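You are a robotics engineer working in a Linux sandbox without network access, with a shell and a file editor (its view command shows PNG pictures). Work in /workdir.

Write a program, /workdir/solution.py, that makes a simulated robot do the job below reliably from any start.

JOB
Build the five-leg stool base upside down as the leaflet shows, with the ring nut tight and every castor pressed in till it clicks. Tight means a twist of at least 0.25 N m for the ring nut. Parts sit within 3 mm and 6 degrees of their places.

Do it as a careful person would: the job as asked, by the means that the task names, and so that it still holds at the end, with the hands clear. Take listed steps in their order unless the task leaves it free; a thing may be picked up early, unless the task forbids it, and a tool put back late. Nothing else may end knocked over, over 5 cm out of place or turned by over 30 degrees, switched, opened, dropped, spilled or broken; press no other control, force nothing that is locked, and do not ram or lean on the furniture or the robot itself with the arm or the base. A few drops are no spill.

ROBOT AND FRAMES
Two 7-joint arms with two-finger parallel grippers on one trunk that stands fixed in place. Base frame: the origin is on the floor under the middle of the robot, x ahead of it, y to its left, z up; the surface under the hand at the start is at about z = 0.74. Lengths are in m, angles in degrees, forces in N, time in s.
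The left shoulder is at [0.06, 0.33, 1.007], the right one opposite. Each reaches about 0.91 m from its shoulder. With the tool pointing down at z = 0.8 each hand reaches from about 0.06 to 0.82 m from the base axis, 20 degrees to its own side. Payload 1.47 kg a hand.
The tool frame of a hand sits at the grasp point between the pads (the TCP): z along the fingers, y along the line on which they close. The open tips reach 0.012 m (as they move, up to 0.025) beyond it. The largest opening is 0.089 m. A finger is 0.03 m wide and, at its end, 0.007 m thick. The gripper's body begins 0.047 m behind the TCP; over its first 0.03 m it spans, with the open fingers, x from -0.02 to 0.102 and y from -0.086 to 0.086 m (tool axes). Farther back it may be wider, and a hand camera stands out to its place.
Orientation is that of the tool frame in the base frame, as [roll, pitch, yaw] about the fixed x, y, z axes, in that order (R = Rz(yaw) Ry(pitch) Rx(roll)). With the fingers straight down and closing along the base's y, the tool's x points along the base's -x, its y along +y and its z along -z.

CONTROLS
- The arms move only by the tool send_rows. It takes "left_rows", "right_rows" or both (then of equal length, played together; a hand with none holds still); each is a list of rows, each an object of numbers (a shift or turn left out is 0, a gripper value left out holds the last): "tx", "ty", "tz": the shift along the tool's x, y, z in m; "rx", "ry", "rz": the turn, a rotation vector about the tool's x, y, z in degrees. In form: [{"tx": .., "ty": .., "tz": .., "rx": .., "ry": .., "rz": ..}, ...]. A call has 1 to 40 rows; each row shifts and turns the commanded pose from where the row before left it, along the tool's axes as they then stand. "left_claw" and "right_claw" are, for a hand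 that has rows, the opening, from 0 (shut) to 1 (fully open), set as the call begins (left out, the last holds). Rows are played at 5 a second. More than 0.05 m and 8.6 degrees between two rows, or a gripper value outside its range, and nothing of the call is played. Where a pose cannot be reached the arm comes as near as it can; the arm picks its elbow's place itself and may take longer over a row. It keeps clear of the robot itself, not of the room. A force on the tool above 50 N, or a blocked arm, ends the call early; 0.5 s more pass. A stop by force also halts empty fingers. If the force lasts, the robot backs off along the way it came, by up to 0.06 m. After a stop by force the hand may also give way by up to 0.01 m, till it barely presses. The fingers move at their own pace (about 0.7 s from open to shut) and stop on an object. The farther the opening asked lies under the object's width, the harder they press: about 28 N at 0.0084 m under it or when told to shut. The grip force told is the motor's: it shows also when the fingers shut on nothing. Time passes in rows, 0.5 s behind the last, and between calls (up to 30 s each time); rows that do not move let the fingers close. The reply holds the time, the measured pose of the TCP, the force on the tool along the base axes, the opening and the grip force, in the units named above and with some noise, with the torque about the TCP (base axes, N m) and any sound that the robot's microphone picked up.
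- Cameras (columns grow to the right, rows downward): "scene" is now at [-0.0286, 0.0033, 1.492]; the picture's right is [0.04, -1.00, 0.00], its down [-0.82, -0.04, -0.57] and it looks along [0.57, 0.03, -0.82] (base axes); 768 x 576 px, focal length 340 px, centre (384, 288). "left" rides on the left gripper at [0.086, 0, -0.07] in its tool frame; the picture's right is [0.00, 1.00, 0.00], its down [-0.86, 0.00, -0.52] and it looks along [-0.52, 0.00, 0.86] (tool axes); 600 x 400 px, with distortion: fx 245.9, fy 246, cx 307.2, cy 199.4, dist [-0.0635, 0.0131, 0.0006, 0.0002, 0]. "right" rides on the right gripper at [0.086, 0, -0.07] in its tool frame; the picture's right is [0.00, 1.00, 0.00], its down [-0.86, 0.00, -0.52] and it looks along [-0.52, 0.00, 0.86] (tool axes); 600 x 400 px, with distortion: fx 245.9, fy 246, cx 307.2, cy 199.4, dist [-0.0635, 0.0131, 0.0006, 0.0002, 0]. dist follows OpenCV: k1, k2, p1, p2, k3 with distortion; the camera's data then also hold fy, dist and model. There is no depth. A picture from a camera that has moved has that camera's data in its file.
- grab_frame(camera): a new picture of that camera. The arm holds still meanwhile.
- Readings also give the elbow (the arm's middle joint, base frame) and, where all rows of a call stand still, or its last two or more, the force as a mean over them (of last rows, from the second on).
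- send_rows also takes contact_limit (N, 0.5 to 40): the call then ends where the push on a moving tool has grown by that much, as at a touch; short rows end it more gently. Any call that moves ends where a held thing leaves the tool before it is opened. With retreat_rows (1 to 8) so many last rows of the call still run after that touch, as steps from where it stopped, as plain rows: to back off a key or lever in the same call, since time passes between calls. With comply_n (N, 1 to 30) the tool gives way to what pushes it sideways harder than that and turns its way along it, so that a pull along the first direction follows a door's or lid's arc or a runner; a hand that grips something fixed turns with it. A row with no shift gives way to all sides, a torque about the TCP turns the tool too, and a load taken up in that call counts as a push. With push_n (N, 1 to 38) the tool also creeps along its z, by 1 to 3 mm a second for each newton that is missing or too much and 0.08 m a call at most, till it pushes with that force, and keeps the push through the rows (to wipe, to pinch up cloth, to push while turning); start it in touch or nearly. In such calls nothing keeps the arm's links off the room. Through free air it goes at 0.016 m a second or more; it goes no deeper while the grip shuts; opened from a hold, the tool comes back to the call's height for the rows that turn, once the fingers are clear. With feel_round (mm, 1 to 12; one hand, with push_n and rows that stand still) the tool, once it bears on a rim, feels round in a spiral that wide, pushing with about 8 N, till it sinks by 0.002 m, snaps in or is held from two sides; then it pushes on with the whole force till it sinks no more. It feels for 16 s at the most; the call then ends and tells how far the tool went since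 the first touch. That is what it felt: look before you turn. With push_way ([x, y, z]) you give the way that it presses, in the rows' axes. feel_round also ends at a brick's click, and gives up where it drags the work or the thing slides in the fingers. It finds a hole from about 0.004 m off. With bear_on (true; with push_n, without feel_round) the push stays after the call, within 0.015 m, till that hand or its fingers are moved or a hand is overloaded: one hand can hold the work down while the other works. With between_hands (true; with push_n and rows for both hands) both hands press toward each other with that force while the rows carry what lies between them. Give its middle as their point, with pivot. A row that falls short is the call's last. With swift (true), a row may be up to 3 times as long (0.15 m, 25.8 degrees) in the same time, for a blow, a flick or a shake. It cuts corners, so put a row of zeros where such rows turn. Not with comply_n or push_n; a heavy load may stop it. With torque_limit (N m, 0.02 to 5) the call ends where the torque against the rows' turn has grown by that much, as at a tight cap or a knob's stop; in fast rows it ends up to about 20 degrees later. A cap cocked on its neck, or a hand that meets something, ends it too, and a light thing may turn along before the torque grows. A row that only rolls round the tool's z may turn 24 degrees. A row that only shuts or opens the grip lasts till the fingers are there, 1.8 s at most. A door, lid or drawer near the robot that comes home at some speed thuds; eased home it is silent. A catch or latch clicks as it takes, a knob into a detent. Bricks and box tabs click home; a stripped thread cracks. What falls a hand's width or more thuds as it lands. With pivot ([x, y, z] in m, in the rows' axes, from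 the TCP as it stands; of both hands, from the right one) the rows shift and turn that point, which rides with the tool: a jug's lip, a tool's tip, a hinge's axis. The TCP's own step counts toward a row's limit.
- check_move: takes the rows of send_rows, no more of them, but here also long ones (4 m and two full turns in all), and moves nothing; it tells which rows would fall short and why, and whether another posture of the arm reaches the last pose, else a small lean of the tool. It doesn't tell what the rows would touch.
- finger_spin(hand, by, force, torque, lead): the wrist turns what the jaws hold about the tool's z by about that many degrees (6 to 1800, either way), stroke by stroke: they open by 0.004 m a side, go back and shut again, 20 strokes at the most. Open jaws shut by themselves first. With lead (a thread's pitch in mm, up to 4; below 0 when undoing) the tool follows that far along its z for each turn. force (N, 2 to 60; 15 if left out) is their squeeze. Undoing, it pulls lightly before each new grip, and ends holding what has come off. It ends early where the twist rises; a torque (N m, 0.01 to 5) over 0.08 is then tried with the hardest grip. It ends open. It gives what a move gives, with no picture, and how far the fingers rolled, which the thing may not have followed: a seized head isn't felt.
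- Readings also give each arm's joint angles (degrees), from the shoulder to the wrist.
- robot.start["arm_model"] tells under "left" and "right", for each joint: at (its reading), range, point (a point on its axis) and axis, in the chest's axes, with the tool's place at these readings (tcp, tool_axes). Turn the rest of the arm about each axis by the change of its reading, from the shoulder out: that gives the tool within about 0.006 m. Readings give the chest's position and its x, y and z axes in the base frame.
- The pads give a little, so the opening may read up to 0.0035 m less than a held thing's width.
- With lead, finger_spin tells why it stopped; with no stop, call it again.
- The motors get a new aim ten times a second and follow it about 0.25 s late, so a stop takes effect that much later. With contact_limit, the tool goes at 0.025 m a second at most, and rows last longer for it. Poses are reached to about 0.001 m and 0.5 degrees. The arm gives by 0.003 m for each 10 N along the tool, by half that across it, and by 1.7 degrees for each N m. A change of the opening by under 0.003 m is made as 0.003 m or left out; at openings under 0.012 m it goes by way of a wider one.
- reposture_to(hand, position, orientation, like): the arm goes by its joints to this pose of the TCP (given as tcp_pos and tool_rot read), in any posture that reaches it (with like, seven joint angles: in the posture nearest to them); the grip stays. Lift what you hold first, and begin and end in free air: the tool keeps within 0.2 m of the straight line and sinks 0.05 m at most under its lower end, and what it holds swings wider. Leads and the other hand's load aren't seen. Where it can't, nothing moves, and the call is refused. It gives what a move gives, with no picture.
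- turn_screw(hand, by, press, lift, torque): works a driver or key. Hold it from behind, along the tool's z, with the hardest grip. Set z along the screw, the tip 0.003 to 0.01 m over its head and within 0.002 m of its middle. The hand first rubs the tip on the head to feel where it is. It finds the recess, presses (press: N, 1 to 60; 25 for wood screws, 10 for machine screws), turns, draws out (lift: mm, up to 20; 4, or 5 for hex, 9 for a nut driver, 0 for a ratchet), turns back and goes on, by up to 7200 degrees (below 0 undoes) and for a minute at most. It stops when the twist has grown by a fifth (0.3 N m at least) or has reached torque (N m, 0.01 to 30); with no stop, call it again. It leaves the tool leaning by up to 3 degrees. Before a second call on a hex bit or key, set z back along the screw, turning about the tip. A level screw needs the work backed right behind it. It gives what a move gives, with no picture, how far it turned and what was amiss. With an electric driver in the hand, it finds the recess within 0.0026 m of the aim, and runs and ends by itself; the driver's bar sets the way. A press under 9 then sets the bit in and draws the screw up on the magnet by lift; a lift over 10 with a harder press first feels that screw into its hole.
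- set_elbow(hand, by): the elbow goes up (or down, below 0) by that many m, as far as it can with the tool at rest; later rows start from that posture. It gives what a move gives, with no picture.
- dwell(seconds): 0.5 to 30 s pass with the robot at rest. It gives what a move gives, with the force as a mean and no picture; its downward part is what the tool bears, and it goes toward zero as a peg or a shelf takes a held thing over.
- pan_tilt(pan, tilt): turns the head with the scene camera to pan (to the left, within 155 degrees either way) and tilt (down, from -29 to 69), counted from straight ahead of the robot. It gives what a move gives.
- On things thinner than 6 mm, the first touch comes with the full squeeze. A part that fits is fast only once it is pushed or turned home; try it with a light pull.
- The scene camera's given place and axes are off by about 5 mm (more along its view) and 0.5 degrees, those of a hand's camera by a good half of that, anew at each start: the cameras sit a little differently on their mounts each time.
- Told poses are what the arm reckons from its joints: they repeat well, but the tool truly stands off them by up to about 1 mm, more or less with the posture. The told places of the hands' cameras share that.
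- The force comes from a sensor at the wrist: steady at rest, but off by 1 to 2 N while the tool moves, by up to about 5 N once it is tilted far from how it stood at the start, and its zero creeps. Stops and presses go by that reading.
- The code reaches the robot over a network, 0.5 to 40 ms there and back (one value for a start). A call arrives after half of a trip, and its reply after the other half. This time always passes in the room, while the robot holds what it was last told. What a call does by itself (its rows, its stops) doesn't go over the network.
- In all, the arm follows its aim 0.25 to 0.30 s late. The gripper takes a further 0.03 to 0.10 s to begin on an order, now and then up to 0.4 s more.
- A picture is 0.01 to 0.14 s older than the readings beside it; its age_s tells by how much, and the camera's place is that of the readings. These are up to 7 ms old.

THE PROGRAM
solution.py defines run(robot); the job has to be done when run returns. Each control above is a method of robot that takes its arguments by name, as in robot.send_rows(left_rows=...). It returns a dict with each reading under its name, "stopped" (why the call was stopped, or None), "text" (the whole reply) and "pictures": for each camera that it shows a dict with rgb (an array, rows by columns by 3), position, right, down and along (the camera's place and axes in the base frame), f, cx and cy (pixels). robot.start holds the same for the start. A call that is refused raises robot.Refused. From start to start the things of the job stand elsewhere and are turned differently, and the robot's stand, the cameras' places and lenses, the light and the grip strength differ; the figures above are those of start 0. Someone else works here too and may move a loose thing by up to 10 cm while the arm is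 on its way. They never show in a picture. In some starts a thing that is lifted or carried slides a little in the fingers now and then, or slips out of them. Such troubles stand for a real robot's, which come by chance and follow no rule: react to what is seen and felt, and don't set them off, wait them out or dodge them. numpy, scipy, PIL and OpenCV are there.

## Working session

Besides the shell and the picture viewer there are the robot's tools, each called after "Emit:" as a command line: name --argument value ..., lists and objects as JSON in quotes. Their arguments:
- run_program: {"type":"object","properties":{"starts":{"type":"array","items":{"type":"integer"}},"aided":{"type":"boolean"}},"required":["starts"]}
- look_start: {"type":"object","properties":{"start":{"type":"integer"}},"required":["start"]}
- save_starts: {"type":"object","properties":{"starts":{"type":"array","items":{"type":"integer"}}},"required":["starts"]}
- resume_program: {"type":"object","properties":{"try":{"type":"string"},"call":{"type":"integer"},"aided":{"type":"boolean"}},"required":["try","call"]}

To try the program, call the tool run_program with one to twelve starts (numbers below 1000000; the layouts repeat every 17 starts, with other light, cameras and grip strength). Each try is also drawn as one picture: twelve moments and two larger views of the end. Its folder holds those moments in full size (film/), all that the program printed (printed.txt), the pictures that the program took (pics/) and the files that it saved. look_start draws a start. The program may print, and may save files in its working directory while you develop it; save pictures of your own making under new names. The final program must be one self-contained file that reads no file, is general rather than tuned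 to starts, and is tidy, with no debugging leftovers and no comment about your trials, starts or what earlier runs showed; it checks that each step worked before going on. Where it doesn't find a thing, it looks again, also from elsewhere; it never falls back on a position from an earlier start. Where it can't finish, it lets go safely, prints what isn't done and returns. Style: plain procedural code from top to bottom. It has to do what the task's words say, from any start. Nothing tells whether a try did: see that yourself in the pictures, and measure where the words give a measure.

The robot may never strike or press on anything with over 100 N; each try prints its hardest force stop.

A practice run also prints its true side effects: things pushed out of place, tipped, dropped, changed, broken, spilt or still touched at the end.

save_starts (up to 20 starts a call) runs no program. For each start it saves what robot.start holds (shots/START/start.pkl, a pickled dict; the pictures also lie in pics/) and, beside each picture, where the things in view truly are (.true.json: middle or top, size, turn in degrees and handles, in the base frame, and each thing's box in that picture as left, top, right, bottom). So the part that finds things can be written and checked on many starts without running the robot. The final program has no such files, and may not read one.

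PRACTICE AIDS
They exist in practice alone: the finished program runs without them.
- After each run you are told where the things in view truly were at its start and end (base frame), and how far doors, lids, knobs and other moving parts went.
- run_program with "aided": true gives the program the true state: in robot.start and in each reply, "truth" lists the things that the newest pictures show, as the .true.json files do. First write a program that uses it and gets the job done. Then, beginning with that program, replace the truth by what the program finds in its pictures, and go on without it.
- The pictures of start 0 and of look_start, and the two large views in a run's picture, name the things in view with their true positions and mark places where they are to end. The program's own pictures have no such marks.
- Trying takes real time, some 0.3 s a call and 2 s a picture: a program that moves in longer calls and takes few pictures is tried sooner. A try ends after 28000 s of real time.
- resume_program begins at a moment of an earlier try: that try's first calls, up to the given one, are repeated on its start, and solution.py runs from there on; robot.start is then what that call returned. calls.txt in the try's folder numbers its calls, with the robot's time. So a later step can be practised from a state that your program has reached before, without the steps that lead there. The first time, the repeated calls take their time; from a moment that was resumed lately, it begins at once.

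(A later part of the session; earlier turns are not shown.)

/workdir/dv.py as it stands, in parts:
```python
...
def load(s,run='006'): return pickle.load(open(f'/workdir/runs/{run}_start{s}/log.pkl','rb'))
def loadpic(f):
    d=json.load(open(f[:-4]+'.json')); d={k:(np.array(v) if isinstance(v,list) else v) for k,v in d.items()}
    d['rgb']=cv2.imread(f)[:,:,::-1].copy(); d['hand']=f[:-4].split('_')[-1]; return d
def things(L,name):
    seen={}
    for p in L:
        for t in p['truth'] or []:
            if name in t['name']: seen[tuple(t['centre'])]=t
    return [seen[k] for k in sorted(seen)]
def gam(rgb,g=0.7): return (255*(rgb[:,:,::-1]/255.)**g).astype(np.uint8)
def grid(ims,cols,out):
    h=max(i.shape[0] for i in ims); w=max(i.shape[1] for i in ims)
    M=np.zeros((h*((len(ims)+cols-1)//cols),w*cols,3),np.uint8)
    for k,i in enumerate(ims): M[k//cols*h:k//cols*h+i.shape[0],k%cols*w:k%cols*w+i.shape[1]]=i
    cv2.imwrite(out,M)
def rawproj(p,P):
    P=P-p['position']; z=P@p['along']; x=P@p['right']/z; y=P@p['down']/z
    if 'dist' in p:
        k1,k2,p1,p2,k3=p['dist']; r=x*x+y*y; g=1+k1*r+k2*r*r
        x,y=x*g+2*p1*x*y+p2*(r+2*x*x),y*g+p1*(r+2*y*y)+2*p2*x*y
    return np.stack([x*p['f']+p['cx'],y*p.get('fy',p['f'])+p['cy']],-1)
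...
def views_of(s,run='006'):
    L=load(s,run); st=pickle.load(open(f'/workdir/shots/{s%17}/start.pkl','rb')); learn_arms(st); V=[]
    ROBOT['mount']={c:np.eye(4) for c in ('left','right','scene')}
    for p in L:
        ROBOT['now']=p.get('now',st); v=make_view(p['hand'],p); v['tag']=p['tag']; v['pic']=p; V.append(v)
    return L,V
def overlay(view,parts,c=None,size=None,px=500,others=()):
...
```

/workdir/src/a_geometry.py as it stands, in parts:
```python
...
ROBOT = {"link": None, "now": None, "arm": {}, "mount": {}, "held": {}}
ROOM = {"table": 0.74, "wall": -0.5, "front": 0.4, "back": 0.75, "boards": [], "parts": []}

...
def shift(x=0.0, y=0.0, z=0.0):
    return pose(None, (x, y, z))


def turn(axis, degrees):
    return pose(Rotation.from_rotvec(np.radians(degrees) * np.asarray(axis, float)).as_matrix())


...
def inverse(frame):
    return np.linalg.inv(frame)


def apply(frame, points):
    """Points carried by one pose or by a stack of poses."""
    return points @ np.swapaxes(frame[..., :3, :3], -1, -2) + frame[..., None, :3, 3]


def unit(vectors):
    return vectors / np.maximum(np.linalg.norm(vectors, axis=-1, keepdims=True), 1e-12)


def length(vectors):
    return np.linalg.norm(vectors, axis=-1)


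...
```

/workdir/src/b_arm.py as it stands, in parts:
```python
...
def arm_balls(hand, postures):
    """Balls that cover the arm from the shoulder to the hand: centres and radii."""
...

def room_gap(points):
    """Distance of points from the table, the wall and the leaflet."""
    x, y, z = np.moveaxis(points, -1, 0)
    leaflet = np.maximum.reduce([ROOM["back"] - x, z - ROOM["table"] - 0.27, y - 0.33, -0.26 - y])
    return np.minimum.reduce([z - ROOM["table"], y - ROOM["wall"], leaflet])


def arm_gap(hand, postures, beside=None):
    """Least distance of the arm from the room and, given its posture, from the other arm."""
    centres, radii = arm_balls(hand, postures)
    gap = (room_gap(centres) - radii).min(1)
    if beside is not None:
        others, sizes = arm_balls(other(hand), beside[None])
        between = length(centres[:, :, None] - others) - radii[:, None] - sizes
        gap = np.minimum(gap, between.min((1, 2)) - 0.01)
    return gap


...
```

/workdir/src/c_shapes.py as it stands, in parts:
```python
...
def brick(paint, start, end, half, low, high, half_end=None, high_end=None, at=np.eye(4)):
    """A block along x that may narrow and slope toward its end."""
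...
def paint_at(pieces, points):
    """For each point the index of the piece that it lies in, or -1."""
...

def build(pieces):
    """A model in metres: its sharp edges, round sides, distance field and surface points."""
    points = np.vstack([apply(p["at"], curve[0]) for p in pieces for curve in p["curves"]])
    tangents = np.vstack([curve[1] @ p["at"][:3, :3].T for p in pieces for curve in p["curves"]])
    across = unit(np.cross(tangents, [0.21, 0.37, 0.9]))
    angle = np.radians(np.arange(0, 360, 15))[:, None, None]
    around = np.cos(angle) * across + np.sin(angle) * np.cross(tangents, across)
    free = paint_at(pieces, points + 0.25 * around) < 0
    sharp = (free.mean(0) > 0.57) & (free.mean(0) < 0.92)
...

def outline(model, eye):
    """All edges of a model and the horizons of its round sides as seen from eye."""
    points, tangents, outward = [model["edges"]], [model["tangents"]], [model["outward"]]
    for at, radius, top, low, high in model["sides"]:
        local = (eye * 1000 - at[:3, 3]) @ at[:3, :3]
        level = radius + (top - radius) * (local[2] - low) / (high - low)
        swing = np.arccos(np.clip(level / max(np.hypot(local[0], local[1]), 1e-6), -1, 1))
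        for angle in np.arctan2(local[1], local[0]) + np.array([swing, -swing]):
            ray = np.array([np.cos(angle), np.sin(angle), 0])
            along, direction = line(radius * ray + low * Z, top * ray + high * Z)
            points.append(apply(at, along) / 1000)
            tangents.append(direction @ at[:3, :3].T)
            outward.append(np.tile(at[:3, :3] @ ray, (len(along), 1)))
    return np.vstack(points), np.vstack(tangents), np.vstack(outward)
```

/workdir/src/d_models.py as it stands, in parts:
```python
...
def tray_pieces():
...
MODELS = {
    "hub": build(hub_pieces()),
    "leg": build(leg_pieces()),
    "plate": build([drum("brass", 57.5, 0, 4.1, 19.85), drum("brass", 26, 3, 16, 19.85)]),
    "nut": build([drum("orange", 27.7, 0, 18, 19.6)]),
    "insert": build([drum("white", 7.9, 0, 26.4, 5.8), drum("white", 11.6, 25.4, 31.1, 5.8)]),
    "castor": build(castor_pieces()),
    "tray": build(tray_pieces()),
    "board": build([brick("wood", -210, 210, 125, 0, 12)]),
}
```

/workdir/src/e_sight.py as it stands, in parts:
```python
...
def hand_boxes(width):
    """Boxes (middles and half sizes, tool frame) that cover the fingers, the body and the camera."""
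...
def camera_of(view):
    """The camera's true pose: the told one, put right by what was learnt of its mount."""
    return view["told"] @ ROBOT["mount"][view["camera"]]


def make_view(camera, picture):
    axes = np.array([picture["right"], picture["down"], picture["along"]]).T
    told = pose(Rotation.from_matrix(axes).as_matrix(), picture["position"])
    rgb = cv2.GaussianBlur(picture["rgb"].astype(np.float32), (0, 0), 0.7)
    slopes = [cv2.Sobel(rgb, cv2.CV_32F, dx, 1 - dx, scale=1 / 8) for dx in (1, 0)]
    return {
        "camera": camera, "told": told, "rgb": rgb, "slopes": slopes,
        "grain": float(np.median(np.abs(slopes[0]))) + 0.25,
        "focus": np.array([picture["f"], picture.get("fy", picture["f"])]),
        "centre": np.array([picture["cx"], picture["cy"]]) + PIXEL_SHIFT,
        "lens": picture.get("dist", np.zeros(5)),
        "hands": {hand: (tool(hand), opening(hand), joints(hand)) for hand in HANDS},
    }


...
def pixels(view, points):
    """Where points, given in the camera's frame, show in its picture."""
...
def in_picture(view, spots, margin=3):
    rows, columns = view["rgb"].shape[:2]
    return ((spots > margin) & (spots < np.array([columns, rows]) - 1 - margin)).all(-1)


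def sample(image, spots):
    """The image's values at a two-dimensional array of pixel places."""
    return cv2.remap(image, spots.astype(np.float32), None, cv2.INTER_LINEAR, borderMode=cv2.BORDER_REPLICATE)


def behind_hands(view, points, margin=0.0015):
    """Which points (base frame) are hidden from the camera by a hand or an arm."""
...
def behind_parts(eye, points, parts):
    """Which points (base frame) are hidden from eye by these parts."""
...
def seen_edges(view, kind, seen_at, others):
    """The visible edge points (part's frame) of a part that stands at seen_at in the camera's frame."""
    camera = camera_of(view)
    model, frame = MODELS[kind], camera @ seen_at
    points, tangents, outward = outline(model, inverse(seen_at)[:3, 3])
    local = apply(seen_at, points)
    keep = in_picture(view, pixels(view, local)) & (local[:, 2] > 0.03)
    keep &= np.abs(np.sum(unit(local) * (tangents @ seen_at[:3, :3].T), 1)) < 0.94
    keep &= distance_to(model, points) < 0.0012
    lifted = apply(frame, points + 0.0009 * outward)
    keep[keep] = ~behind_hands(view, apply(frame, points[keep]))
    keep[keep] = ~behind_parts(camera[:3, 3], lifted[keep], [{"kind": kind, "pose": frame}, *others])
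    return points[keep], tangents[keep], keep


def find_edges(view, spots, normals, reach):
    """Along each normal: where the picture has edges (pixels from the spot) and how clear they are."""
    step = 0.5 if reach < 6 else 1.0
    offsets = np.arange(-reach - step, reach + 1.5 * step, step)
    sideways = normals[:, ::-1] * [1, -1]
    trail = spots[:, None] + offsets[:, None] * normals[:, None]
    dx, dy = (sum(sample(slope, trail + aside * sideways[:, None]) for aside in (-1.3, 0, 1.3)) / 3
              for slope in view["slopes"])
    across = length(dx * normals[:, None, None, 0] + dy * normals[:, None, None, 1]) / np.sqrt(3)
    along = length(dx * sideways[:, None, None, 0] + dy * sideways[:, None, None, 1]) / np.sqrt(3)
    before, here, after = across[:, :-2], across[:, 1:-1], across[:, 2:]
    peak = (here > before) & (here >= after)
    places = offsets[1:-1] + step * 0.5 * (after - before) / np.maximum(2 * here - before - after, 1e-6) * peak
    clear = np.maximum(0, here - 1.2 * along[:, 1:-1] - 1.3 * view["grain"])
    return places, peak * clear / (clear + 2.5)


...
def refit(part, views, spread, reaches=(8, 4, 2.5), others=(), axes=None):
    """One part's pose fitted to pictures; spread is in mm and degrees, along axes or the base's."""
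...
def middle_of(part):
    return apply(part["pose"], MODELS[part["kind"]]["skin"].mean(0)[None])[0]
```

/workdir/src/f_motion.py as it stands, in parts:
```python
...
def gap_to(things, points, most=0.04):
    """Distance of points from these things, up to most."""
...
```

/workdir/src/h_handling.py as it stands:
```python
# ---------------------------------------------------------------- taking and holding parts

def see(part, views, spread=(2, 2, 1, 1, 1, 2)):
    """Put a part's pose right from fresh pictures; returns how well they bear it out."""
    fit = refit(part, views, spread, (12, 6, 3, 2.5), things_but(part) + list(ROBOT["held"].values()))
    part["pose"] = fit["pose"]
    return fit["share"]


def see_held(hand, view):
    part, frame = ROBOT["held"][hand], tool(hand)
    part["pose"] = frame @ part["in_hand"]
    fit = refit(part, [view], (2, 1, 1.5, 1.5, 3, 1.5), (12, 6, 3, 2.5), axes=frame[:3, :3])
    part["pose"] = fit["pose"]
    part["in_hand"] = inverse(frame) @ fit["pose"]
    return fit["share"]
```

View /workdir/v/m.png

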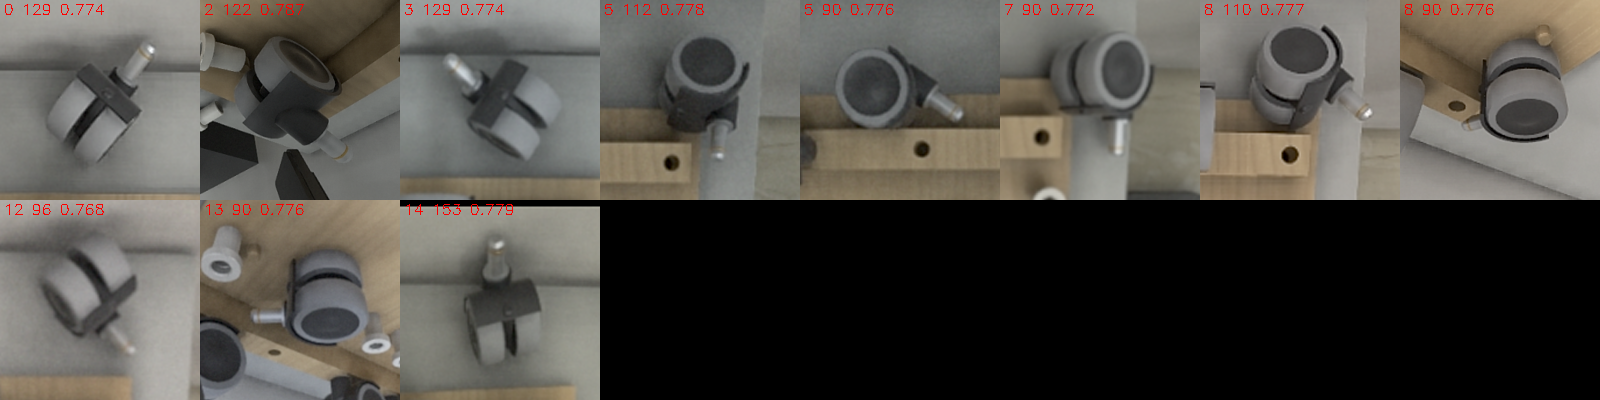

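```bash
cd /workdir; python3 - <<'EOF'
s=open('src/c_shapes.py').read()
a=s.index("def build(pieces):"); b=s.index("def outline(")
s=s[:a]+'''def build(pieces, cell=1):
    """A model in metres: its sharp edges, round sides, distance field and surface points."""
    points = np.vstack([apply(p["at"], curve[0]) for p in pieces for curve in p["curves"]])
    tangents = np.vstack([curve[1] @ p["at"][:3, :3].T for p in pieces for curve in p["curves"]])
    across = unit(np.cross(tangents, [0.21, 0.37, 0.9]))
    angle = np.radians(np.arange(0, 360, 15))[:, None, None]
    around = np.cos(angle) * across + np.sin(angle) * np.cross(tangents, across)
    free = paint_at(pieces, points + 0.25 * around) < 0
    sharp = (free.mean(0) > 0.57) & (free.mean(0) < 0.92)
    outward = unit((around * free[..., None]).sum(0))

    corner = np.floor(points.min(0)) - 3.5 * cell
    cells = np.indices(np.ceil((points.max(0) - corner) / cell + 4).astype(int), np.float32)
    index = paint_at(pieces, np.moveaxis(cells, 0, -1) * cell + corner.astype(np.float32))
    solid = index >= 0
    field = np.where(solid, 0.5 - ndimage.distance_transform_edt(solid),
                     ndimage.distance_transform_edt(~solid) - 0.5).astype(np.float32)
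    skin = np.random.default_rng(0).permutation(np.argwhere(field == -0.5))
    skin = skin[np.sort(np.unique(skin // 4, axis=0, return_index=True)[1])]
    smooth = ndimage.gaussian_filter(field, 1.2)
    normals = unit(np.stack([np.gradient(smooth, axis=k)[tuple(skin.T)] for k in range(3)], 1))
    return {
        "edges": points[sharp] / 1000, "tangents": tangents[sharp], "outward": outward[sharp],
        "sides": [(p["at"], *p["side"]) for p in pieces if p["side"] and p["paint"]],
        "cell": cell / 1000, "corner": corner / 1000, "field": field * (cell / 1000),
        "middle": (np.argwhere(solid).mean(0) * cell + corner) / 1000,
        "skin": ((skin + 0.5 * normals) * cell + corner) / 1000, "normals": normals,
        "paints": np.array([piece["paint"] or "" for piece in pieces])[index[tuple(skin.T)]],
    }


def distance_to(model, points):
    """Signed distance of points (in the model's frame) from its surface."""
    cells = (points - model["corner"]) / model["cell"]
    inner = np.clip(cells, 0, np.array(model["field"].shape) - 1)
    near = model["field"][tuple(np.moveaxis(np.rint(inner).astype(int), -1, 0))]
    return near + length(cells - inner) * model["cell"]


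'''+s[b:]
open('src/c_shapes.py','w').write(s)
s=open('src/d_models.py').read()
s=s.replace('build(tray_pieces())','build(tray_pieces(), 2)').replace('0, 12)]),\n}','0, 12)], 2),\n    "leaflet": build([brick("white", 0, 4, 210, 0, 297)], 2),\n}')
open('src/d_models.py','w').write(s)
s=open('src/e_sight.py').read()
s=s.replace('''    rgb = cv2.GaussianBlur(picture["rgb"].astype(np.float32), (0, 0), 0.7)
    slopes = [cv2.Sobel(rgb, cv2.CV_32F, dx, 1 - dx, scale=1 / 8) for dx in (1, 0)]
''','''    smooth = cv2.GaussianBlur(picture["rgb"].astype(np.float32), (0, 0), 0.7)
    slopes = [np.rint(cv2.Sobel(smooth, cv2.CV_32F, dx, 1 - dx, scale=2)).astype(np.int16) for dx in (1, 0)]
''').replace('"rgb": rgb, "slopes": slopes,','"rgb": picture["rgb"], "slopes": slopes,').replace('float(np.median(np.abs(slopes[0]))) + 0.25','float(np.median(np.abs(slopes[0]))) / 16 + 0.25')
s=s.replace("for aside in (-1.3, 0, 1.3)) / 3\n","for aside in (-1.3, 0, 1.3)) / 48\n")
s=s.replace("distance_to(model, points) < 0.0012",'distance_to(model, points) < 1.2 * model["cell"]').replace("points + 0.0009 * outward",'points + 0.9 * model["cell"] * outward')
s=s.replace('MODELS[part["kind"]]["skin"].mean(0)[None]','MODELS[part["kind"]]["middle"][None]')
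open('src/e_sight.py','w').write(s)
EOF
cat > src/f_finding.py <<'EOF'
# ---------------------------------------------------------------- finding things

PAINTS = ("black", "tyre", "white", "orange", "brass", "wood", "edge")
VOXEL = 0.004

# The ways in which each kind of thing may lie, and the turns about the upright to try for each.
LIES = {
    "hub": [(np.eye(4), range(0, 72, 6))],
    "leg": [(turn(X, roll), range(0, 360, 5)) for roll in (0, 90, -90, 180)],
    "plate": [(np.eye(4), [0]), (turn(Y, 180), [0])],
    "nut": [(np.eye(4), [0]), (turn(Y, 90), range(0, 180, 15))],
    "insert": [(np.eye(4), [0]), (turn(Y, 180), [0]), (turn(Y, 81.5), range(0, 360, 20))],
    "castor": [(lie, range(0, 360, 15)) for lie in
               [turn(Y, pitch) for pitch in (3, -127, -96, 58, 90, 120, 150, 180)] + [turn(X, 90), turn(X, -90)]],
    "tray": [(np.eye(4), range(-30, 31, 3))],
    "board": [(np.eye(4), range(-45, 46, 3))],
}


def ramp(values, zero, one):
    return np.clip((values - zero) / (one - zero), 0, 1)


def grid_of(xs, ys, z):
    return np.stack(np.broadcast_arrays(xs[:, None], ys[None], z), -1).astype(np.float32)


def robot_mask(view):
    """Where the picture shows a hand or an arm."""
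    mask = np.zeros(view["rgb"].shape[:2], np.uint8)
    back = inverse(camera_of(view))
    corners = np.array([[x, y, z] for x in (-1, 1) for y in (-1, 1) for z in (-1, 1)])
    for hand, (frame, width, posture) in view["hands"].items():
        middles, halves = hand_boxes(width)
        shapes = list(apply(back @ frame, middles[:, None] + (halves[:, None] + 0.002) * corners))
        if hand == view["camera"]:
            shapes = shapes[:-2]
        else:
            centres, radii = arm_balls(hand, posture[None])
            balls = apply(back, centres[0])[:, None] + radii[:, None, None] * corners
            shapes += [np.vstack(pair) for pair in zip(balls, balls[1:])]
        for shape in shapes:
            if shape[:, 2].min() > 0.005:
                cv2.fillConvexPoly(mask, cv2.convexHull(pixels(view, shape).astype(np.int32)), 1)
    return mask


def shown(view, points, mask):
    """Where points (base frame) lie in the picture, and how much that view counts for them."""
    local = apply(inverse(camera_of(view)).astype(np.float32), points)
    spots = pixels(view, local)
    free = in_picture(view, spots) & (local[..., 2] > 0.05) & (sample(mask, spots) == 0)
    return spots, free * (camera_of(view)[2, 3] - points[..., 2]) ** 2 / length(local) ** 3


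def even_colours(view, mask):
    """The picture's colours as shares of the bare table's."""
    rgb = cv2.GaussianBlur(view["rgb"].astype(np.float32), (0, 0), 0.8) + 3
    table = grid_of(ROOM["front"] + np.arange(0.02, 0.6, 0.008), np.arange(ROOM["wall"], 0.62, 0.008), ROOM["table"])
    spots, weight = shown(view, table, mask)
    colours = sample(rgb, spots)[weight > 0] if weight.any() else rgb.reshape(-1, 3)
    level = np.percentile(colours[:, 0], 60)
    grey = colours[(colours[:, 2] > 0.8 * colours[:, 0]) & (colours[:, 0] > 0.6 * level)]
    rgb /= level * (np.median(grey / grey[:, :1], 0) if len(grey) > 20 else 1)
    around = cv2.medianBlur((np.clip(rgb[::4, ::4, 0], 0.8, 1.3) * 150).astype(np.uint8), 21) / np.float32(150)
    return rgb / cv2.resize(around, rgb.shape[1::-1])[..., None]


def paint_maps(view):
    """For each paint, how well each pixel fits it (0 to 255), and the robot's mask."""
    if "paints" not in view:
        mask = robot_mask(view)
        red, green, blue = np.moveaxis(even_colours(view, mask), -1, 0)
        greenness, blueness = green / red, blue / red
        slope = length(np.hypot(*np.float32(view["slopes"]))) / 28 / (view["rgb"].mean(2) + 20)
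        maps = [ramp(red, 0.68, 0.48) * ramp(blueness, 0.6, 0.75),
                ramp(red, 0.25, 0.45) * ramp(red, 0.98, 0.82) * ramp(blueness, 0.8, 0.92),
                ramp(blue, 1.02, 1.22),
                ramp(greenness, 0.72, 0.6),
                ramp(blueness, 0.56, 0.46) * ramp(greenness, 0.6, 0.7),
                ramp(blueness, 0.86, 0.76) * ramp(greenness, 0.62, 0.72),
                cv2.GaussianBlur(cv2.dilate(ramp(slope, 0.015, 0.05), np.ones((2, 2))), (0, 0), 1.0)]
        view["paints"] = (255 * np.stack(maps, -1)).astype(np.uint8), mask
    return view["paints"]


def paint_volume(views, low, high):
    """For each paint and voxel over a patch of the table, the share of the views that show the paint there."""
    xs, ys = (np.arange(a, b, VOXEL) for a, b in zip(low, high))
    layers = []
    for z in ROOM["table"] + np.arange(0, 0.112, VOXEL):
        total, weights = 0, 0.2
        for view in views:
            maps, mask = paint_maps(view)
            spots, weight = shown(view, grid_of(xs, ys, z), mask)
            total, weights = total + sample(maps, spots) * weight[..., None], weights + weight
        layers.append((total / weights[..., None]).astype(np.uint8))
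    return {"paints": np.ascontiguousarray(np.moveaxis(layers, -1, 0)), "low": np.array(low), "views": views}


def resting(kind, lie, height):
    """The pose of a thing that lies so, with its middle over the origin and its lowest point at height."""
    model = MODELS[kind]
    x, y, _ = apply(lie, model["middle"][None])[0]
    return shift(-x, -y, height - apply(lie, model["skin"])[:, 2].min()) @ lie


def marks_of(kind, frame):
    """Points by which a thing is known from above, and a ring round it: places, paints and weights."""
    model = MODELS[kind]
    if kind == "hub":
        points = apply(frame, model["edges"][model["edges"][:, 2] > 0.045][::3])
        paints = np.full(len(points), "edge")
    else:
        upward = (model["normals"] @ frame[2, :3] > 0.5) & (model["paints"] != "steel")
        points, paints = apply(frame, model["skin"][upward])[:200], model["paints"][upward][:200]
        clear = ~behind_parts(frame[:3, 3] + Z, points + 0.002 * Z, [{"kind": kind, "pose": frame}])
        points, paints = points[clear][:110], paints[clear][:110]
    body = apply(frame, model["skin"])[:, :2].astype(np.float32)
    rim = cv2.convexHull(body)[:, 0]
    steps = np.concatenate([[0], np.cumsum(length(np.roll(rim, -1, 0) - rim))])
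    along = np.linspace(0, steps[-1], 40, endpoint=False)
    rim = np.stack([np.interp(along, steps[:-1], values, period=steps[-1]) for values in rim.T], 1)
    rim += 0.009 * unit(np.roll(rim, -1, 0) - np.roll(rim, 1, 0))[:, ::-1] * [1, -1]
    nearest = length(rim[:, None] - points[:, :2]).argmin(1)
    ring = np.column_stack([rim, points[nearest, 2]])
    layers = np.array([PAINTS.index(paint) for paint in np.concatenate([paints, paints[nearest]])])
    return np.vstack([points, ring]), layers, np.repeat([1 / len(points), -0.6 / len(ring)], [len(points), len(ring)])


def guesses(volume, kind):
    """Poses at which the volume's paints look like this kind of thing, with their scores, the best first."""
    paints, found = volume["paints"], []
    rows, columns = paints.shape[2:]
    margin = 70
    padded = np.pad(paints, ((0, 0), (0, 0), (margin, margin), (margin, margin)))
    heights = [ROOM["table"]] if kind in ("hub", "tray", "board") else ROOM["table"] + np.array([0.002, 0.014])
    for lie, headings in LIES[kind]:
        best, which, frames = np.zeros((rows, columns), np.float32), np.zeros((rows, columns), int), []
        for height in heights:
            frame = resting(kind, lie, height)
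            points, layers, weights = marks_of(kind, frame)
            for heading in headings:
                cells = np.rint((apply(turn(Z, heading), points) - ROOM["table"] * Z) / VOXEL).astype(int)
                sums = np.zeros((2, rows, columns), np.uint16)
                for (i, j, k), layer, weight in zip(cells + [margin, margin, 0], layers, weights):
                    sums[int(weight < 0)] += padded[layer, k, i:i + rows, j:j + columns]
                score = (sums[0] * np.float32(weights[0]) + sums[1] * np.float32(weights[-1])) / 255
                which[score > best] = len(frames)
                best = np.maximum(best, score)
                frames.append(turn(Z, heading) @ frame)
        for cell in np.argwhere((best == ndimage.maximum_filter(best, 5)) & (best > 0.17)):
            place = volume["low"] + VOXEL * cell
            if place[0] > ROOM["front"] - 0.01 and room_gap(np.append(place, 0.8)) > 0.005:
                found.append((float(best[tuple(cell)]), shift(*place) @ frames[which[tuple(cell)]]))
    return sorted(found, key=lambda guess: -guess[0])


def best_views(views, point, count):
    weights = np.array([shown(view, point[None, None], paint_maps(view)[1])[1].item() for view in views])
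    return [views[k] for k in np.argsort(-weights)[:count] if weights[k] > 0]


def overlap(part, things):
    """The share of a part's surface that lies inside these things."""
    skin = apply(part["pose"], MODELS[part["kind"]]["skin"][:300])
    return np.mean(gap_to(things, skin, 0.002) < -0.002)
EOF
git mv 2>/dev/null; mv src/h_handling.py src/i_handling.py; mv src/g_grasps.py src/h_grasps.py; mv src/f_motion.py src/g_motion.py
cat > t6.py <<'EOF'
exec(open('dv.py').read())
CAL=pickle.load(open('cal.pkl','rb'))
def setup(s,cal=True):
    L,V=views_of(s)
    if cal and s in CAL: ROBOT['mount'].update(CAL[s][1])
    p=things(L,'plate')[0]['centre']; ROOM.update(front=p[0]-.34,wall=p[1]-.29,back=2,parts=[])
    return L,[v for v in V if v['tag']=='survey' and v['camera']!='scene'],V
if __name__=='__main__':
  ims=[]
  for s in map(int,sys.argv[1:]):
    L,V,_=setup(s); t=time.process_time(); vol=paint_volume(V,(ROOM['front']-.1,ROOM['wall']),(ROOM['front']+.66,.8)); print(s,'vol',time.process_time()-t)
    P=vol['paints']; ims+=[np.dstack([P[0,8:].max(0),P[1,10:].max(0),P[2].max(0)]),np.dstack([P[6,11],P[4].max(0),P[3].max(0)//2+P[5,3]//2])]
    for k in LIES:
        t=time.process_time(); G=guesses(vol,k); T=[x['centre'] for x in things(L,k) if x['name'].endswith(k)]
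        out=[]; seen=[]
        for sc,f in G:
            m=middle_of({'kind':k,'pose':f})
            if any(length(m-o)<.025 for o in seen): continue
            seen.append(m); d=min([length(m[:2]-c[:2]) for c in T],default=1); out.append('%.2f%s'%(sc,'*' if d<.03 else ''))
        print('  ',k,'%.1fs'%(time.process_time()-t),len(G),len(T),' '.join(out[:11]))
  grid([cv2.resize(i.transpose(1,0,2)[::-1].copy(),None,fx=1.4,fy=1.4) for i in ims],6,'v/m.png')
EOF
python3 t6.py 0 2 8
```

```text
0 vol 2.54769078
   hub 0.1s 213 1 0.71* 0.42 0.42 0.41* 0.41 0.40 0.40 0.39 0.39 0.39 0.39
   leg 0.9s 818 5 0.85* 0.77* 0.75* 0.71* 0.68 0.65* 0.65 0.60 0.60 0.60 0.59
   plate 0.0s 11 1 0.77* 0.24 0.20 0.18 0.17
   nut 0.0s 6 1 0.91* 0.51* 0.22 0.20 0.20
   insert 0.1s 379 5 0.79* 0.75 0.71 0.69 0.69 0.68 0.67 0.67 0.66 0.66 0.64
   castor 1.2s 1550 3 0.71 0.67 0.67 0.66 0.65 0.65 0.64 0.64 0.64 0.63 0.63
   tray 0.0s 116 0 0.83 0.74 0.66 0.62 0.59 0.59 0.58 0.57 0.54 0.52 0.49
   board 0.1s 151 0 0.77 0.67 0.63 0.62 0.61 0.58 0.52 0.50 0.49 0.49 0.48
2 vol 2.423356051
   hub 0.1s 243 1 0.74* 0.47 0.44 0.44 0.43 0.43 0.41 0.40 0.40 0.40 0.39*
   leg 0.9s 763 5 0.86* 0.84* 0.79* 0.76* 0.75 0.71 0.69 0.66* 0.65* 0.61 0.61
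   plate 0.0s 11 1 0.80* 0.26 0.22 0.19 0.18
   nut 0.0s 5 1 0.91* 0.56* 0.24 0.22
   insert 0.1s 326 5 0.72 0.71 0.70 0.68 0.68 0.67 0.67 0.66 0.66 0.66 0.66
   castor 1.1s 1397 4 0.72* 0.71 0.68 0.66 0.65 0.65 0.65 0.64 0.64 0.63 0.63
   tray 0.0s 75 0 0.86 0.74 0.72 0.68 0.63 0.58 0.57 0.56 0.54 0.53 0.53
   board 0.1s 117 0 0.72 0.72 0.71 0.63 0.56 0.56 0.53 0.52 0.52 0.51 0.51
8 vol 2.6006659899999995
   hub 0.1s 205 1 0.71* 0.48 0.46 0.45 0.44 0.42 0.42 0.40 0.38 0.36 0.36
   leg 0.9s 738 5 0.75* 0.71* 0.68* 0.66* 0.61* 0.59* 0.57* 0.55 0.54 0.54 0.53
   plate 0.0s 5 1 0.76* 0.26 0.22
   nut 0.0s 6 1 0.91* 0.21 0.19 0.18
   insert 0.1s 351 5 0.73 0.71* 0.71 0.71* 0.66 0.65 0.63 0.63 0.62 0.61* 0.60
   castor 1.1s 1228 5 0.74* 0.71 0.66 0.65 0.65* 0.64 0.64 0.61 0.60 0.60 0.59*
   tray 0.0s 98 0 0.85 0.69 0.61 0.60 0.50 0.50 0.49 0.48 0.48 0.47 0.46
   board 0.1s 128 0 0.81 0.68 0.67 0.56 0.56 0.55 0.49 0.48 0.47 0.46 0.45
```

View /workdir/v/m.png

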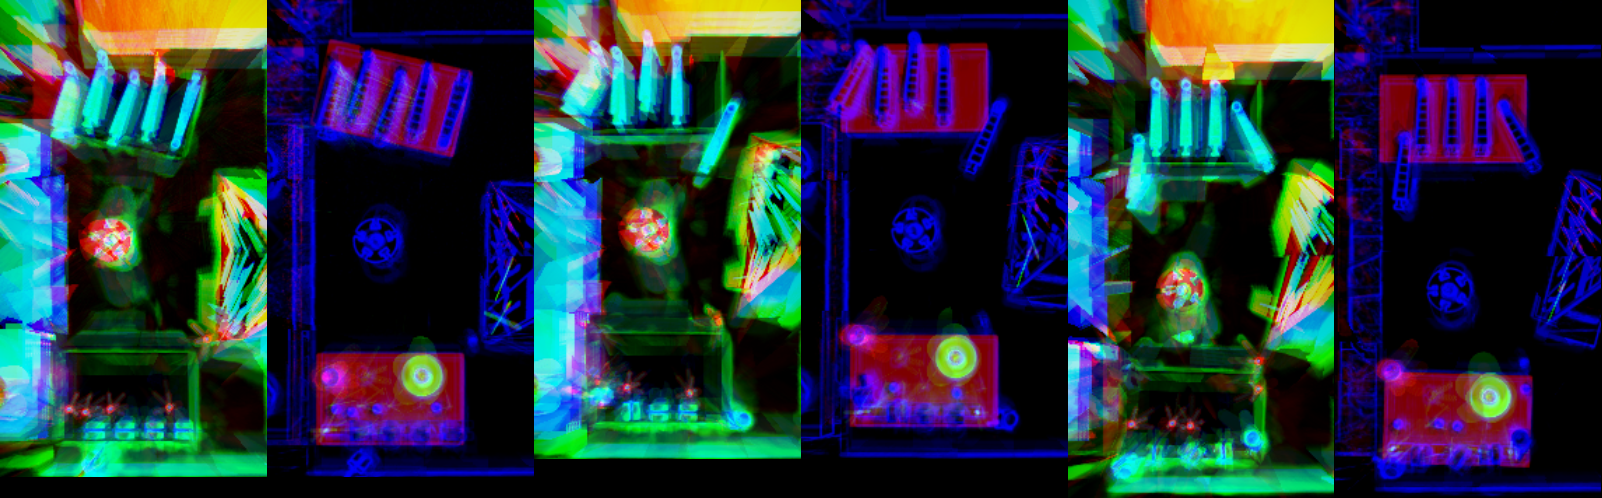

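```bash
cd /workdir; cat > t7.py <<'EOF'
exec(open('dv.py').read())
from scipy.optimize import least_squares
p=loadpic('runs/003_start0/pics/038_right.png'); sc=loadpic('start0/pics/000_scene.png')
def C(x): return apply(shift(x[0],x[1],.74)@turn(Z,x[2])@turn(Y,x[3]),np.array([[0,-x[4],x[6]],[0,x[4],x[6]],[0,-x[4],x[5]],[0,x[4],x[5]]]))
def f(x):
    c=C(x); return np.r_[(rawproj(p,c)-[[142,88],[541,99],[164,366],[512,352]])[[0,1,2]].ravel(),(rawproj(sc,c)[[1,3]]-[[318,211],[313,99]]).ravel(),x[6]*300]
r=least_squares(f,[.76,.04,0,20,.21,.3,0]); print(np.round(r.x,4),np.round(r.fun,1))
ims=[]
for s in (0,2,5,8):
    L=load(s); ims.append(gam([p for p in L if p['hand']=='scene'][-1]['rgb']))
grid([cv2.resize(i,None,fx=.62,fy=.62,interpolation=cv2.INTER_AREA) for i in ims],4,'v/m.png')
EOF
python3 t7.py
```

```text
[ 7.60600e-01  4.16000e-02 -1.23910e+00  3.05278e+01  2.07100e-01
  3.21500e-01  1.37000e-02] [ 1.1 -0.  -0.6 -2.1 -1.2 -1.1 -0.6 -2.3 -1.1 -2.1  4.1]
```

View /workdir/v/m.png

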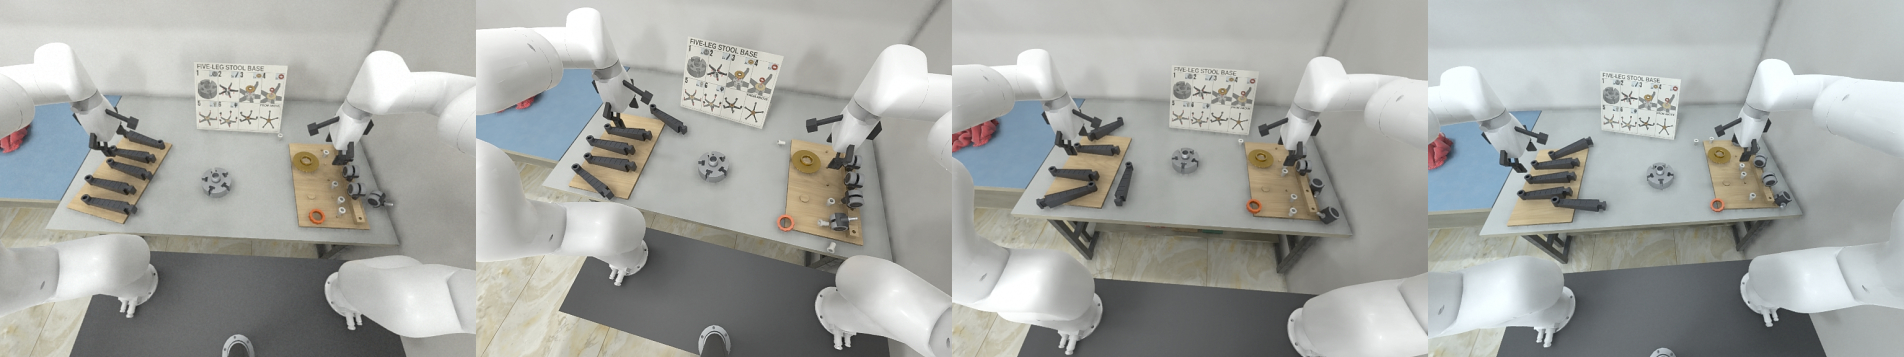

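```bash
cd /workdir; python3 - <<'EOF'
s=open('src/b_arm.py').read()
a=s.index("def room_gap("); b=s.index("def arm_gap(")
s=s[:a]+'''def room_gap(points):
    """Distance of points from the table, the walls and the leaflet."""
    x, y, z = np.moveaxis(points, -1, 0)
    behind, aside, _ = np.moveaxis(apply(inverse(ROOM["leaflet"]), points), -1, 0)
    leaflet = np.maximum.reduce([-behind, np.abs(aside) - 0.215, z - ROOM["table"] - 0.28])
    return np.minimum.reduce([z - ROOM["table"], y - ROOM["wall"], ROOM["front"] + 0.72 - x, leaflet])


'''+s[b:]
open('src/b_arm.py','w').write(s)
s=open('src/a_geometry.py').read()
s=s.replace('''ROOM = {"table": 0.74, "wall": -0.5, "front": 0.4, "back": 0.75, "boards": [], "parts": []}''','''ROOM = {"table": 0.74, "front": None, "wall": None, "leaflet": None, "parts": []}''')
open('src/a_geometry.py','w').write(s)
s=open('src/d_models.py').read()
s=s.replace('0, 4, 210, 0, 297','0, 4, 210, 0, 320')
open('src/d_models.py','w').write(s)
s=open('src/f_finding.py').read()
a=s.index("# The ways in which"); b=s.index("def ramp(")
s=s[:a]+'''# The ways in which each kind of thing may lie, and the turns about the upright to try for each.
LIES = {
    "leaflet": [(turn(Y, 30), range(-24, 25, 3))],
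    "tray": [(np.eye(4), range(-30, 31, 3))],
    "board": [(np.eye(4), range(-45, 46, 3))],
    "hub": [(np.eye(4), range(0, 72, 6))],
    "plate": [(np.eye(4), [0]), (turn(Y, 180), [0])],
    "nut": [(np.eye(4), [0]), (turn(Y, 90), range(0, 180, 15))],
    "leg": [(turn(X, roll), range(first, first + 180, 5)) for roll in (0, 90, -90, 180) for first in (0, 180)],
    "castor": [(lie, range(first, first + 90, 15)) for first in range(0, 360, 90) for lie in
               [turn(Y, pitch) for pitch in (3, -127, -96, 58, 90, 120, 150, 180)] + [turn(X, 90), turn(X, -90)]],
    "insert": [(np.eye(4), [0]), (turn(Y, 180), [0])]
              + [(turn(Y, 81.5), range(first, first + 180, 20)) for first in (0, 180)],
}


'''+s[b:]
a=s.index("def marks_of(")
s=s[:a]+'''def marks_of(kind, frame):
    """Groups of points by which a thing is known from above: each with its places, paints and weight."""
    model, body = MODELS[kind], [{"kind": kind, "pose": frame}]
    skin, edges = apply(frame, model["skin"]), apply(frame, model["edges"])
    top = ROOM["table"] + 0.105
    faces = np.flatnonzero((model["normals"] @ frame[2, :3] > 0.45) & (skin[:, 2] < top) & (model["paints"] != "steel"))
    faces = faces[:200][~behind_parts(frame[:3, 3] + 9 * Z, skin[faces[:200]] + 0.003 * Z, body)][:100]
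    paints = np.array([PAINTS.index(paint if paint in PAINTS else "edge") for paint in model["paints"][faces]])
    lifted = apply(frame, model["edges"] + model["cell"] * model["outward"])
    edges = edges[~behind_parts(frame[:3, 3] + 9 * Z, lifted, body) & (edges[:, 2] < top)]
    edges = edges[::len(edges) // 100 + 1]

    rim = cv2.convexHull(skin[skin[:, 2] < top, :2].astype(np.float32))[:, 0]
    steps = np.concatenate([[0], np.cumsum(length(np.roll(rim, -1, 0) - rim))])
    along = np.linspace(0, steps[-1], 40, endpoint=False)
    rim = np.stack([np.interp(along, steps[:-1], values, period=steps[-1]) for values in rim.T], 1)
    rim += 0.009 * unit(np.roll(rim, -1, 0) - np.roll(rim, 1, 0))[:, ::-1] * [1, -1]
    nearest = length(rim[:, None] - skin[faces, :2]).argmin(1)
    return [(skin[faces], paints, 0.1 if kind == "hub" else 0.7),
            (edges, np.full(len(edges), PAINTS.index("edge")), 0.9 if kind == "hub" else 0.5),
            (np.column_stack([rim, skin[faces[nearest], 2]]), paints[nearest], -0.5)]


def guesses(volume, kind):
    """Poses at which the volume's paints look like this kind of thing, with their scores, the best first."""
    rows, columns = volume["paints"].shape[2:]
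    margin, found = 75, []
    padded = np.pad(volume["paints"], ((0, 0), (0, 0), (margin, margin), (margin, margin)))
    for lie, headings in LIES[kind]:
        best, which, frames = np.zeros((rows, columns), np.float32), np.zeros((rows, columns), int), []
        for height in [0.0] if kind in ("leaflet", "tray", "board", "hub") else [0.002, 0.014]:
            frame = resting(kind, lie, ROOM["table"] + height)
            marks = marks_of(kind, frame)
            for heading in headings:
                score = np.zeros((rows, columns), np.float32)
                for points, paints, weight in marks:
                    cells = np.rint((apply(turn(Z, heading), points) - ROOM["table"] * Z) / VOXEL).astype(int)
                    total = np.zeros((rows, columns), np.uint16)
                    for (i, j, k), paint in zip(cells + [margin, margin, 0], paints):
                        total += padded[paint, max(k, 0), i:i + rows, j:j + columns]
                    score += total * np.float32(weight / 255 / len(points))
                which[score > best] = len(frames)
                best = np.maximum(best, score)
                frames.append(turn(Z, heading) @ frame)
        for cell in np.argwhere((best == ndimage.maximum_filter(best, 5)) & (best > 0.15)):
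            found.append((float(best[tuple(cell)]), shift(*(volume["low"] + VOXEL * cell)) @ frames[which[tuple(cell)]]))
    return sorted(found, key=lambda guess: -guess[0])


def best_views(views, point, count):
    weights = np.array([shown(view, point[None, None], paint_maps(view)[1])[1].item() for view in views])
    return [views[k] for k in np.argsort(-weights)[:count] if weights[k] > 0]


def overlap(part, things):
    """The share of a part's surface that lies inside the room's walls or these things."""
    skin = apply(part["pose"], MODELS[part["kind"]]["skin"][:300])
    return np.mean(np.minimum(gap_to(things, skin, 0.0), room_gap(skin)) < -0.002)


def tint(part, views, things):
    """How well the pictures' colours suit a part at its pose, from 0 to 1."""
    model, total, count = MODELS[part["kind"]], 0.0, 1e-6
    known = np.flatnonzero(np.isin(model["paints"], PAINTS))[:500]
    points, normals = apply(part["pose"], model["skin"][known]), model["normals"][known] @ part["pose"][:3, :3].T
    paints = np.array([PAINTS.index(paint) for paint in model["paints"][known]], int)
    for view in views:
        eye = camera_of(view)[:3, 3]
        spots = pixels(view, apply(inverse(camera_of(view)), points))
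        seen = in_picture(view, spots) & (np.sum(normals * unit(eye - points), 1) > 0.4) & (normals[:, 2] > 0.3)
        seen[seen] = ~behind_hands(view, points[seen])
        seen[seen] = ~behind_parts(eye, (points + 0.001 * normals)[seen], [part, *things])
        if seen.any():
            total += sample(paint_maps(view)[0], spots[None, seen])[0, np.arange(seen.sum()), paints[seen]].sum() / 255
            count += seen.sum()
    return total / count if len(known) else 1.0


def find(volume, kind, count, things):
    """Up to count things of a kind, apart from these things, that the volume's pictures bear out."""
    fits, tried = [], np.zeros((0, 3))
    flat = kind in ("tray", "board", "hub")
    for score, frame in guesses(volume, kind):
        guess = {"kind": kind, "pose": frame}
        middle = middle_of(guess)
        if len(tried) == (4 if count == 1 else 10) * count + 6:
            break
        if middle[0] < ROOM["front"] - 0.015 or np.sum(length(tried - middle) < 0.03) >= 7:
            continue
        if overlap(guess, [thing for thing in things + fits if thing.get("share", 1) > 0.55]) > 0.3:
            continue
        tried = np.vstack([tried, middle])
        views = best_views(volume["views"], middle, 5)
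        fit = refit(guess, views, (8, 8, 0.5, 0.1, 0.1, 3) if flat else (4, 4, 5, 8, 8, 8), (10, 6, 4, 3, 2.5), things)
        fit["tint"] = tint(fit, views, things); fit['score']=score
        fits.append(fit)
    found = []
    for fit in sorted(fits, key=lambda fit: -fit["share"] - 0.4 * fit["tint"]):
        if len(found) < count+1 and overlap(fit, things + found) < 0.08:
            found.append(fit)
    return found
'''
open('src/f_finding.py','w').write(s)
EOF
cat > t6.py <<'EOF'
exec(open('dv.py').read())
CAL=pickle.load(open('cal.pkl','rb'))
def setup(s,cal=True):
    L,V=views_of(s)
    if cal and s in CAL: ROBOT['mount'].update(CAL[s][1])
    p=things(L,'plate')[0]['centre']; ROOM.update(front=p[0]-.335,wall=p[1]-.293,parts=[]); ROOM['leaflet']=shift(2,0,0)
    return L,[v for v in V if v['tag']=='survey'],V
if __name__=='__main__':
  ims=[]; R={}
  for s in map(int,sys.argv[1:]):
    L,V,_=setup(s); t=time.process_time(); vol=paint_volume(V,(ROOM['front']-.1,ROOM['wall']-.04),(ROOM['front']+.7,.8))
    E=vol['paints'][6,0].astype(float); xs=vol['low'][0]+VOXEL*np.arange(E.shape[0]); ys=vol['low'][1]+VOXEL*np.arange(E.shape[1])
    a=np.median(E[:,(ys>-.2)&(ys<.4)],1); b=np.median(E[(xs>ROOM['front'])&(xs<ROOM['front']+.5)],0)
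    print(s,'front',round(ROOM['front'],3),a[17:34].astype(int),'wall',round(ROOM['wall'],3),b[2:19].astype(int))
    G=guesses(vol,'leaflet'); G=[g for g in G if g[1][0,3]>ROOM['front']+.35]; f=refit({'kind':'leaflet','pose':G[0][1]},V,(10,10,1,.2,1,3),(16,10,6,3)); ROOM['leaflet']=f['pose']
    print('   leaflet',[round(g[0],2) for g in G[:3]],np.round(G[0][1][:3,3],3),np.round(f['pose'][:3,3],3),round(f['share'],2)); ims.append(overlay(V[-1],[f],middle_of(f),.7,300))
    TH=[]
    for k,n in dict(tray=1,board=1,hub=1,plate=1,nut=1,leg=5,castor=5,insert=5).items():
        F=find(vol,k,n,TH); T=[x['centre'] for x in things(L,k) if x['name'].endswith(k)]; TH+=F[:n]
        print('  ',k,len(T),' '.join('%.2f/%.2f/%.2f%s'%(f['score'],f['share'],f['tint'],'*' if min([length(apply(f['pose'],(MODELS[k]['skin'].max(0)+MODELS[k]['skin'].min(0))[None]/2)[0]-c) for c in T],default=1)<.004 else '') for f in F))
    print('   cpu',round(time.process_time()-t,1)); R[s]=(dict(ROOM),TH); pickle.dump(R[s],open(f'v/found{s}.pkl','wb'))
  grid(ims,6,'v/m.png')
EOF
python3 t6.py 0 2 8
```

```text
0 front 0.24 [ 97 103 148 185 212 161  68   9   0   0   0   0   0   0   0   0   0] wall -0.565 [ 24  34  66 117 158 234 234 232 218 102  50  28  23  18  19  26  34]
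   leaflet [0.48, 0.35, 0.35] [0.774 0.039 0.742] [0.778 0.042 0.73 ] 0.43
   tray 0 0.92/0.39/0.86 0.68/0.26/0.70
   board 0 0.81/0.55/0.90 0.63/0.43/0.83
   hub 1 0.63/0.57/1.00* 0.43/0.12/1.00
   plate 1 0.94/0.63/0.74* 0.95/0.60/0.72
   nut 1 0.44/0.50/0.06 0.43/0.38/0.00
   leg 5 1.01/0.54/0.94* 0.94/0.50/0.83* 0.83/0.50/0.73* 0.91/0.45/0.81* 0.88/0.43/0.78* 0.60/0.21/0.75
   castor 3 0.75/0.58/0.74* 0.79/0.57/0.74 0.76/0.57/0.71* 0.75/0.60/0.61 0.77/0.54/0.72 0.73/0.54/0.61
   insert 5 0.94/0.64/0.71* 0.88/0.65/0.64* 0.86/0.62/0.65* 0.83/0.62/0.62* 0.97/0.55/0.71* 0.65/0.38/0.64
   cpu 33.1
2 front 0.24 [ 50  94 156 207 223 133  29   1   0   0   0   0   0   0   0   0   0] wall -0.515 [  7  21  56  82 159 233 238 236 198  72  37  15   9   7   4   2   4]
   leaflet [0.48, 0.33, 0.33] [0.759 0.182 0.742] [0.761 0.184 0.74 ] 0.48
   tray 0 0.96/0.37/0.87 0.65/0.19/0.73
   board 0 0.83/0.54/0.75 0.80/0.45/0.90
   hub 1 0.64/0.59/1.00*
   plate 1 0.96/0.59/0.77* 0.95/0.56/0.76
   nut 1 1.08/0.63/0.98* 0.43/0.24/0.00
   leg 5 1.00/0.54/0.93* 0.99/0.55/0.87* 0.86/0.56/0.77* 0.78/0.57/0.72* 0.93/0.54/0.80* 0.61/0.15/0.74
   castor 4 0.83/0.46/0.93 0.75/0.52/0.74 0.79/0.46/0.73* 0.81/0.45/0.69 0.82/0.37/0.86 0.89/0.35/0.82
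   insert 5 0.82/0.60/0.66* 0.81/0.60/0.63* 0.82/0.48/0.54 0.75/0.49/0.50 0.79/0.43/0.56* 0.72/0.55/0.19*
   cpu 33.2
8 front 0.333 [ 89  92  99  95  92 140 179 102  17   0   0   0   0   0   0   0   0] wall -0.627 [  8  15  27  31  35  68  87 133 221 238 237 199  67  50  33  28  24]
   leaflet [0.48, 0.34, 0.32] [0.866 0.082 0.742] [0.855 0.095 0.743] 0.36
   tray 0 0.94/0.43/0.89 0.65/0.17/0.77
   board 0 0.88/0.49/0.91 0.73/0.53/0.68
   hub 1 0.63/0.52/1.00* 0.42/0.13/1.00
   plate 1 0.91/0.67/0.79* 0.93/0.65/0.77
   nut 1 1.03/0.64/0.98* 0.44/0.53/0.07
   leg 5 0.89/0.55/0.77* 0.86/0.51/0.80* 0.86/0.47/0.89* 0.75/0.49/0.79* 0.83/0.43/0.75* 0.57/0.16/0.37
   castor 5 0.95/0.53/0.88* 0.74/0.61/0.65* 0.92/0.47/0.82 0.88/0.44/0.83 0.70/0.46/0.57* 0.76/0.29/0.81
   insert 5 0.91/0.70/0.65* 0.86/0.65/0.64* 0.96/0.61/0.69* 0.93/0.58/0.69* 0.86/0.64/0.53* 0.65/0.39/0.63
   cpu 38.6
```

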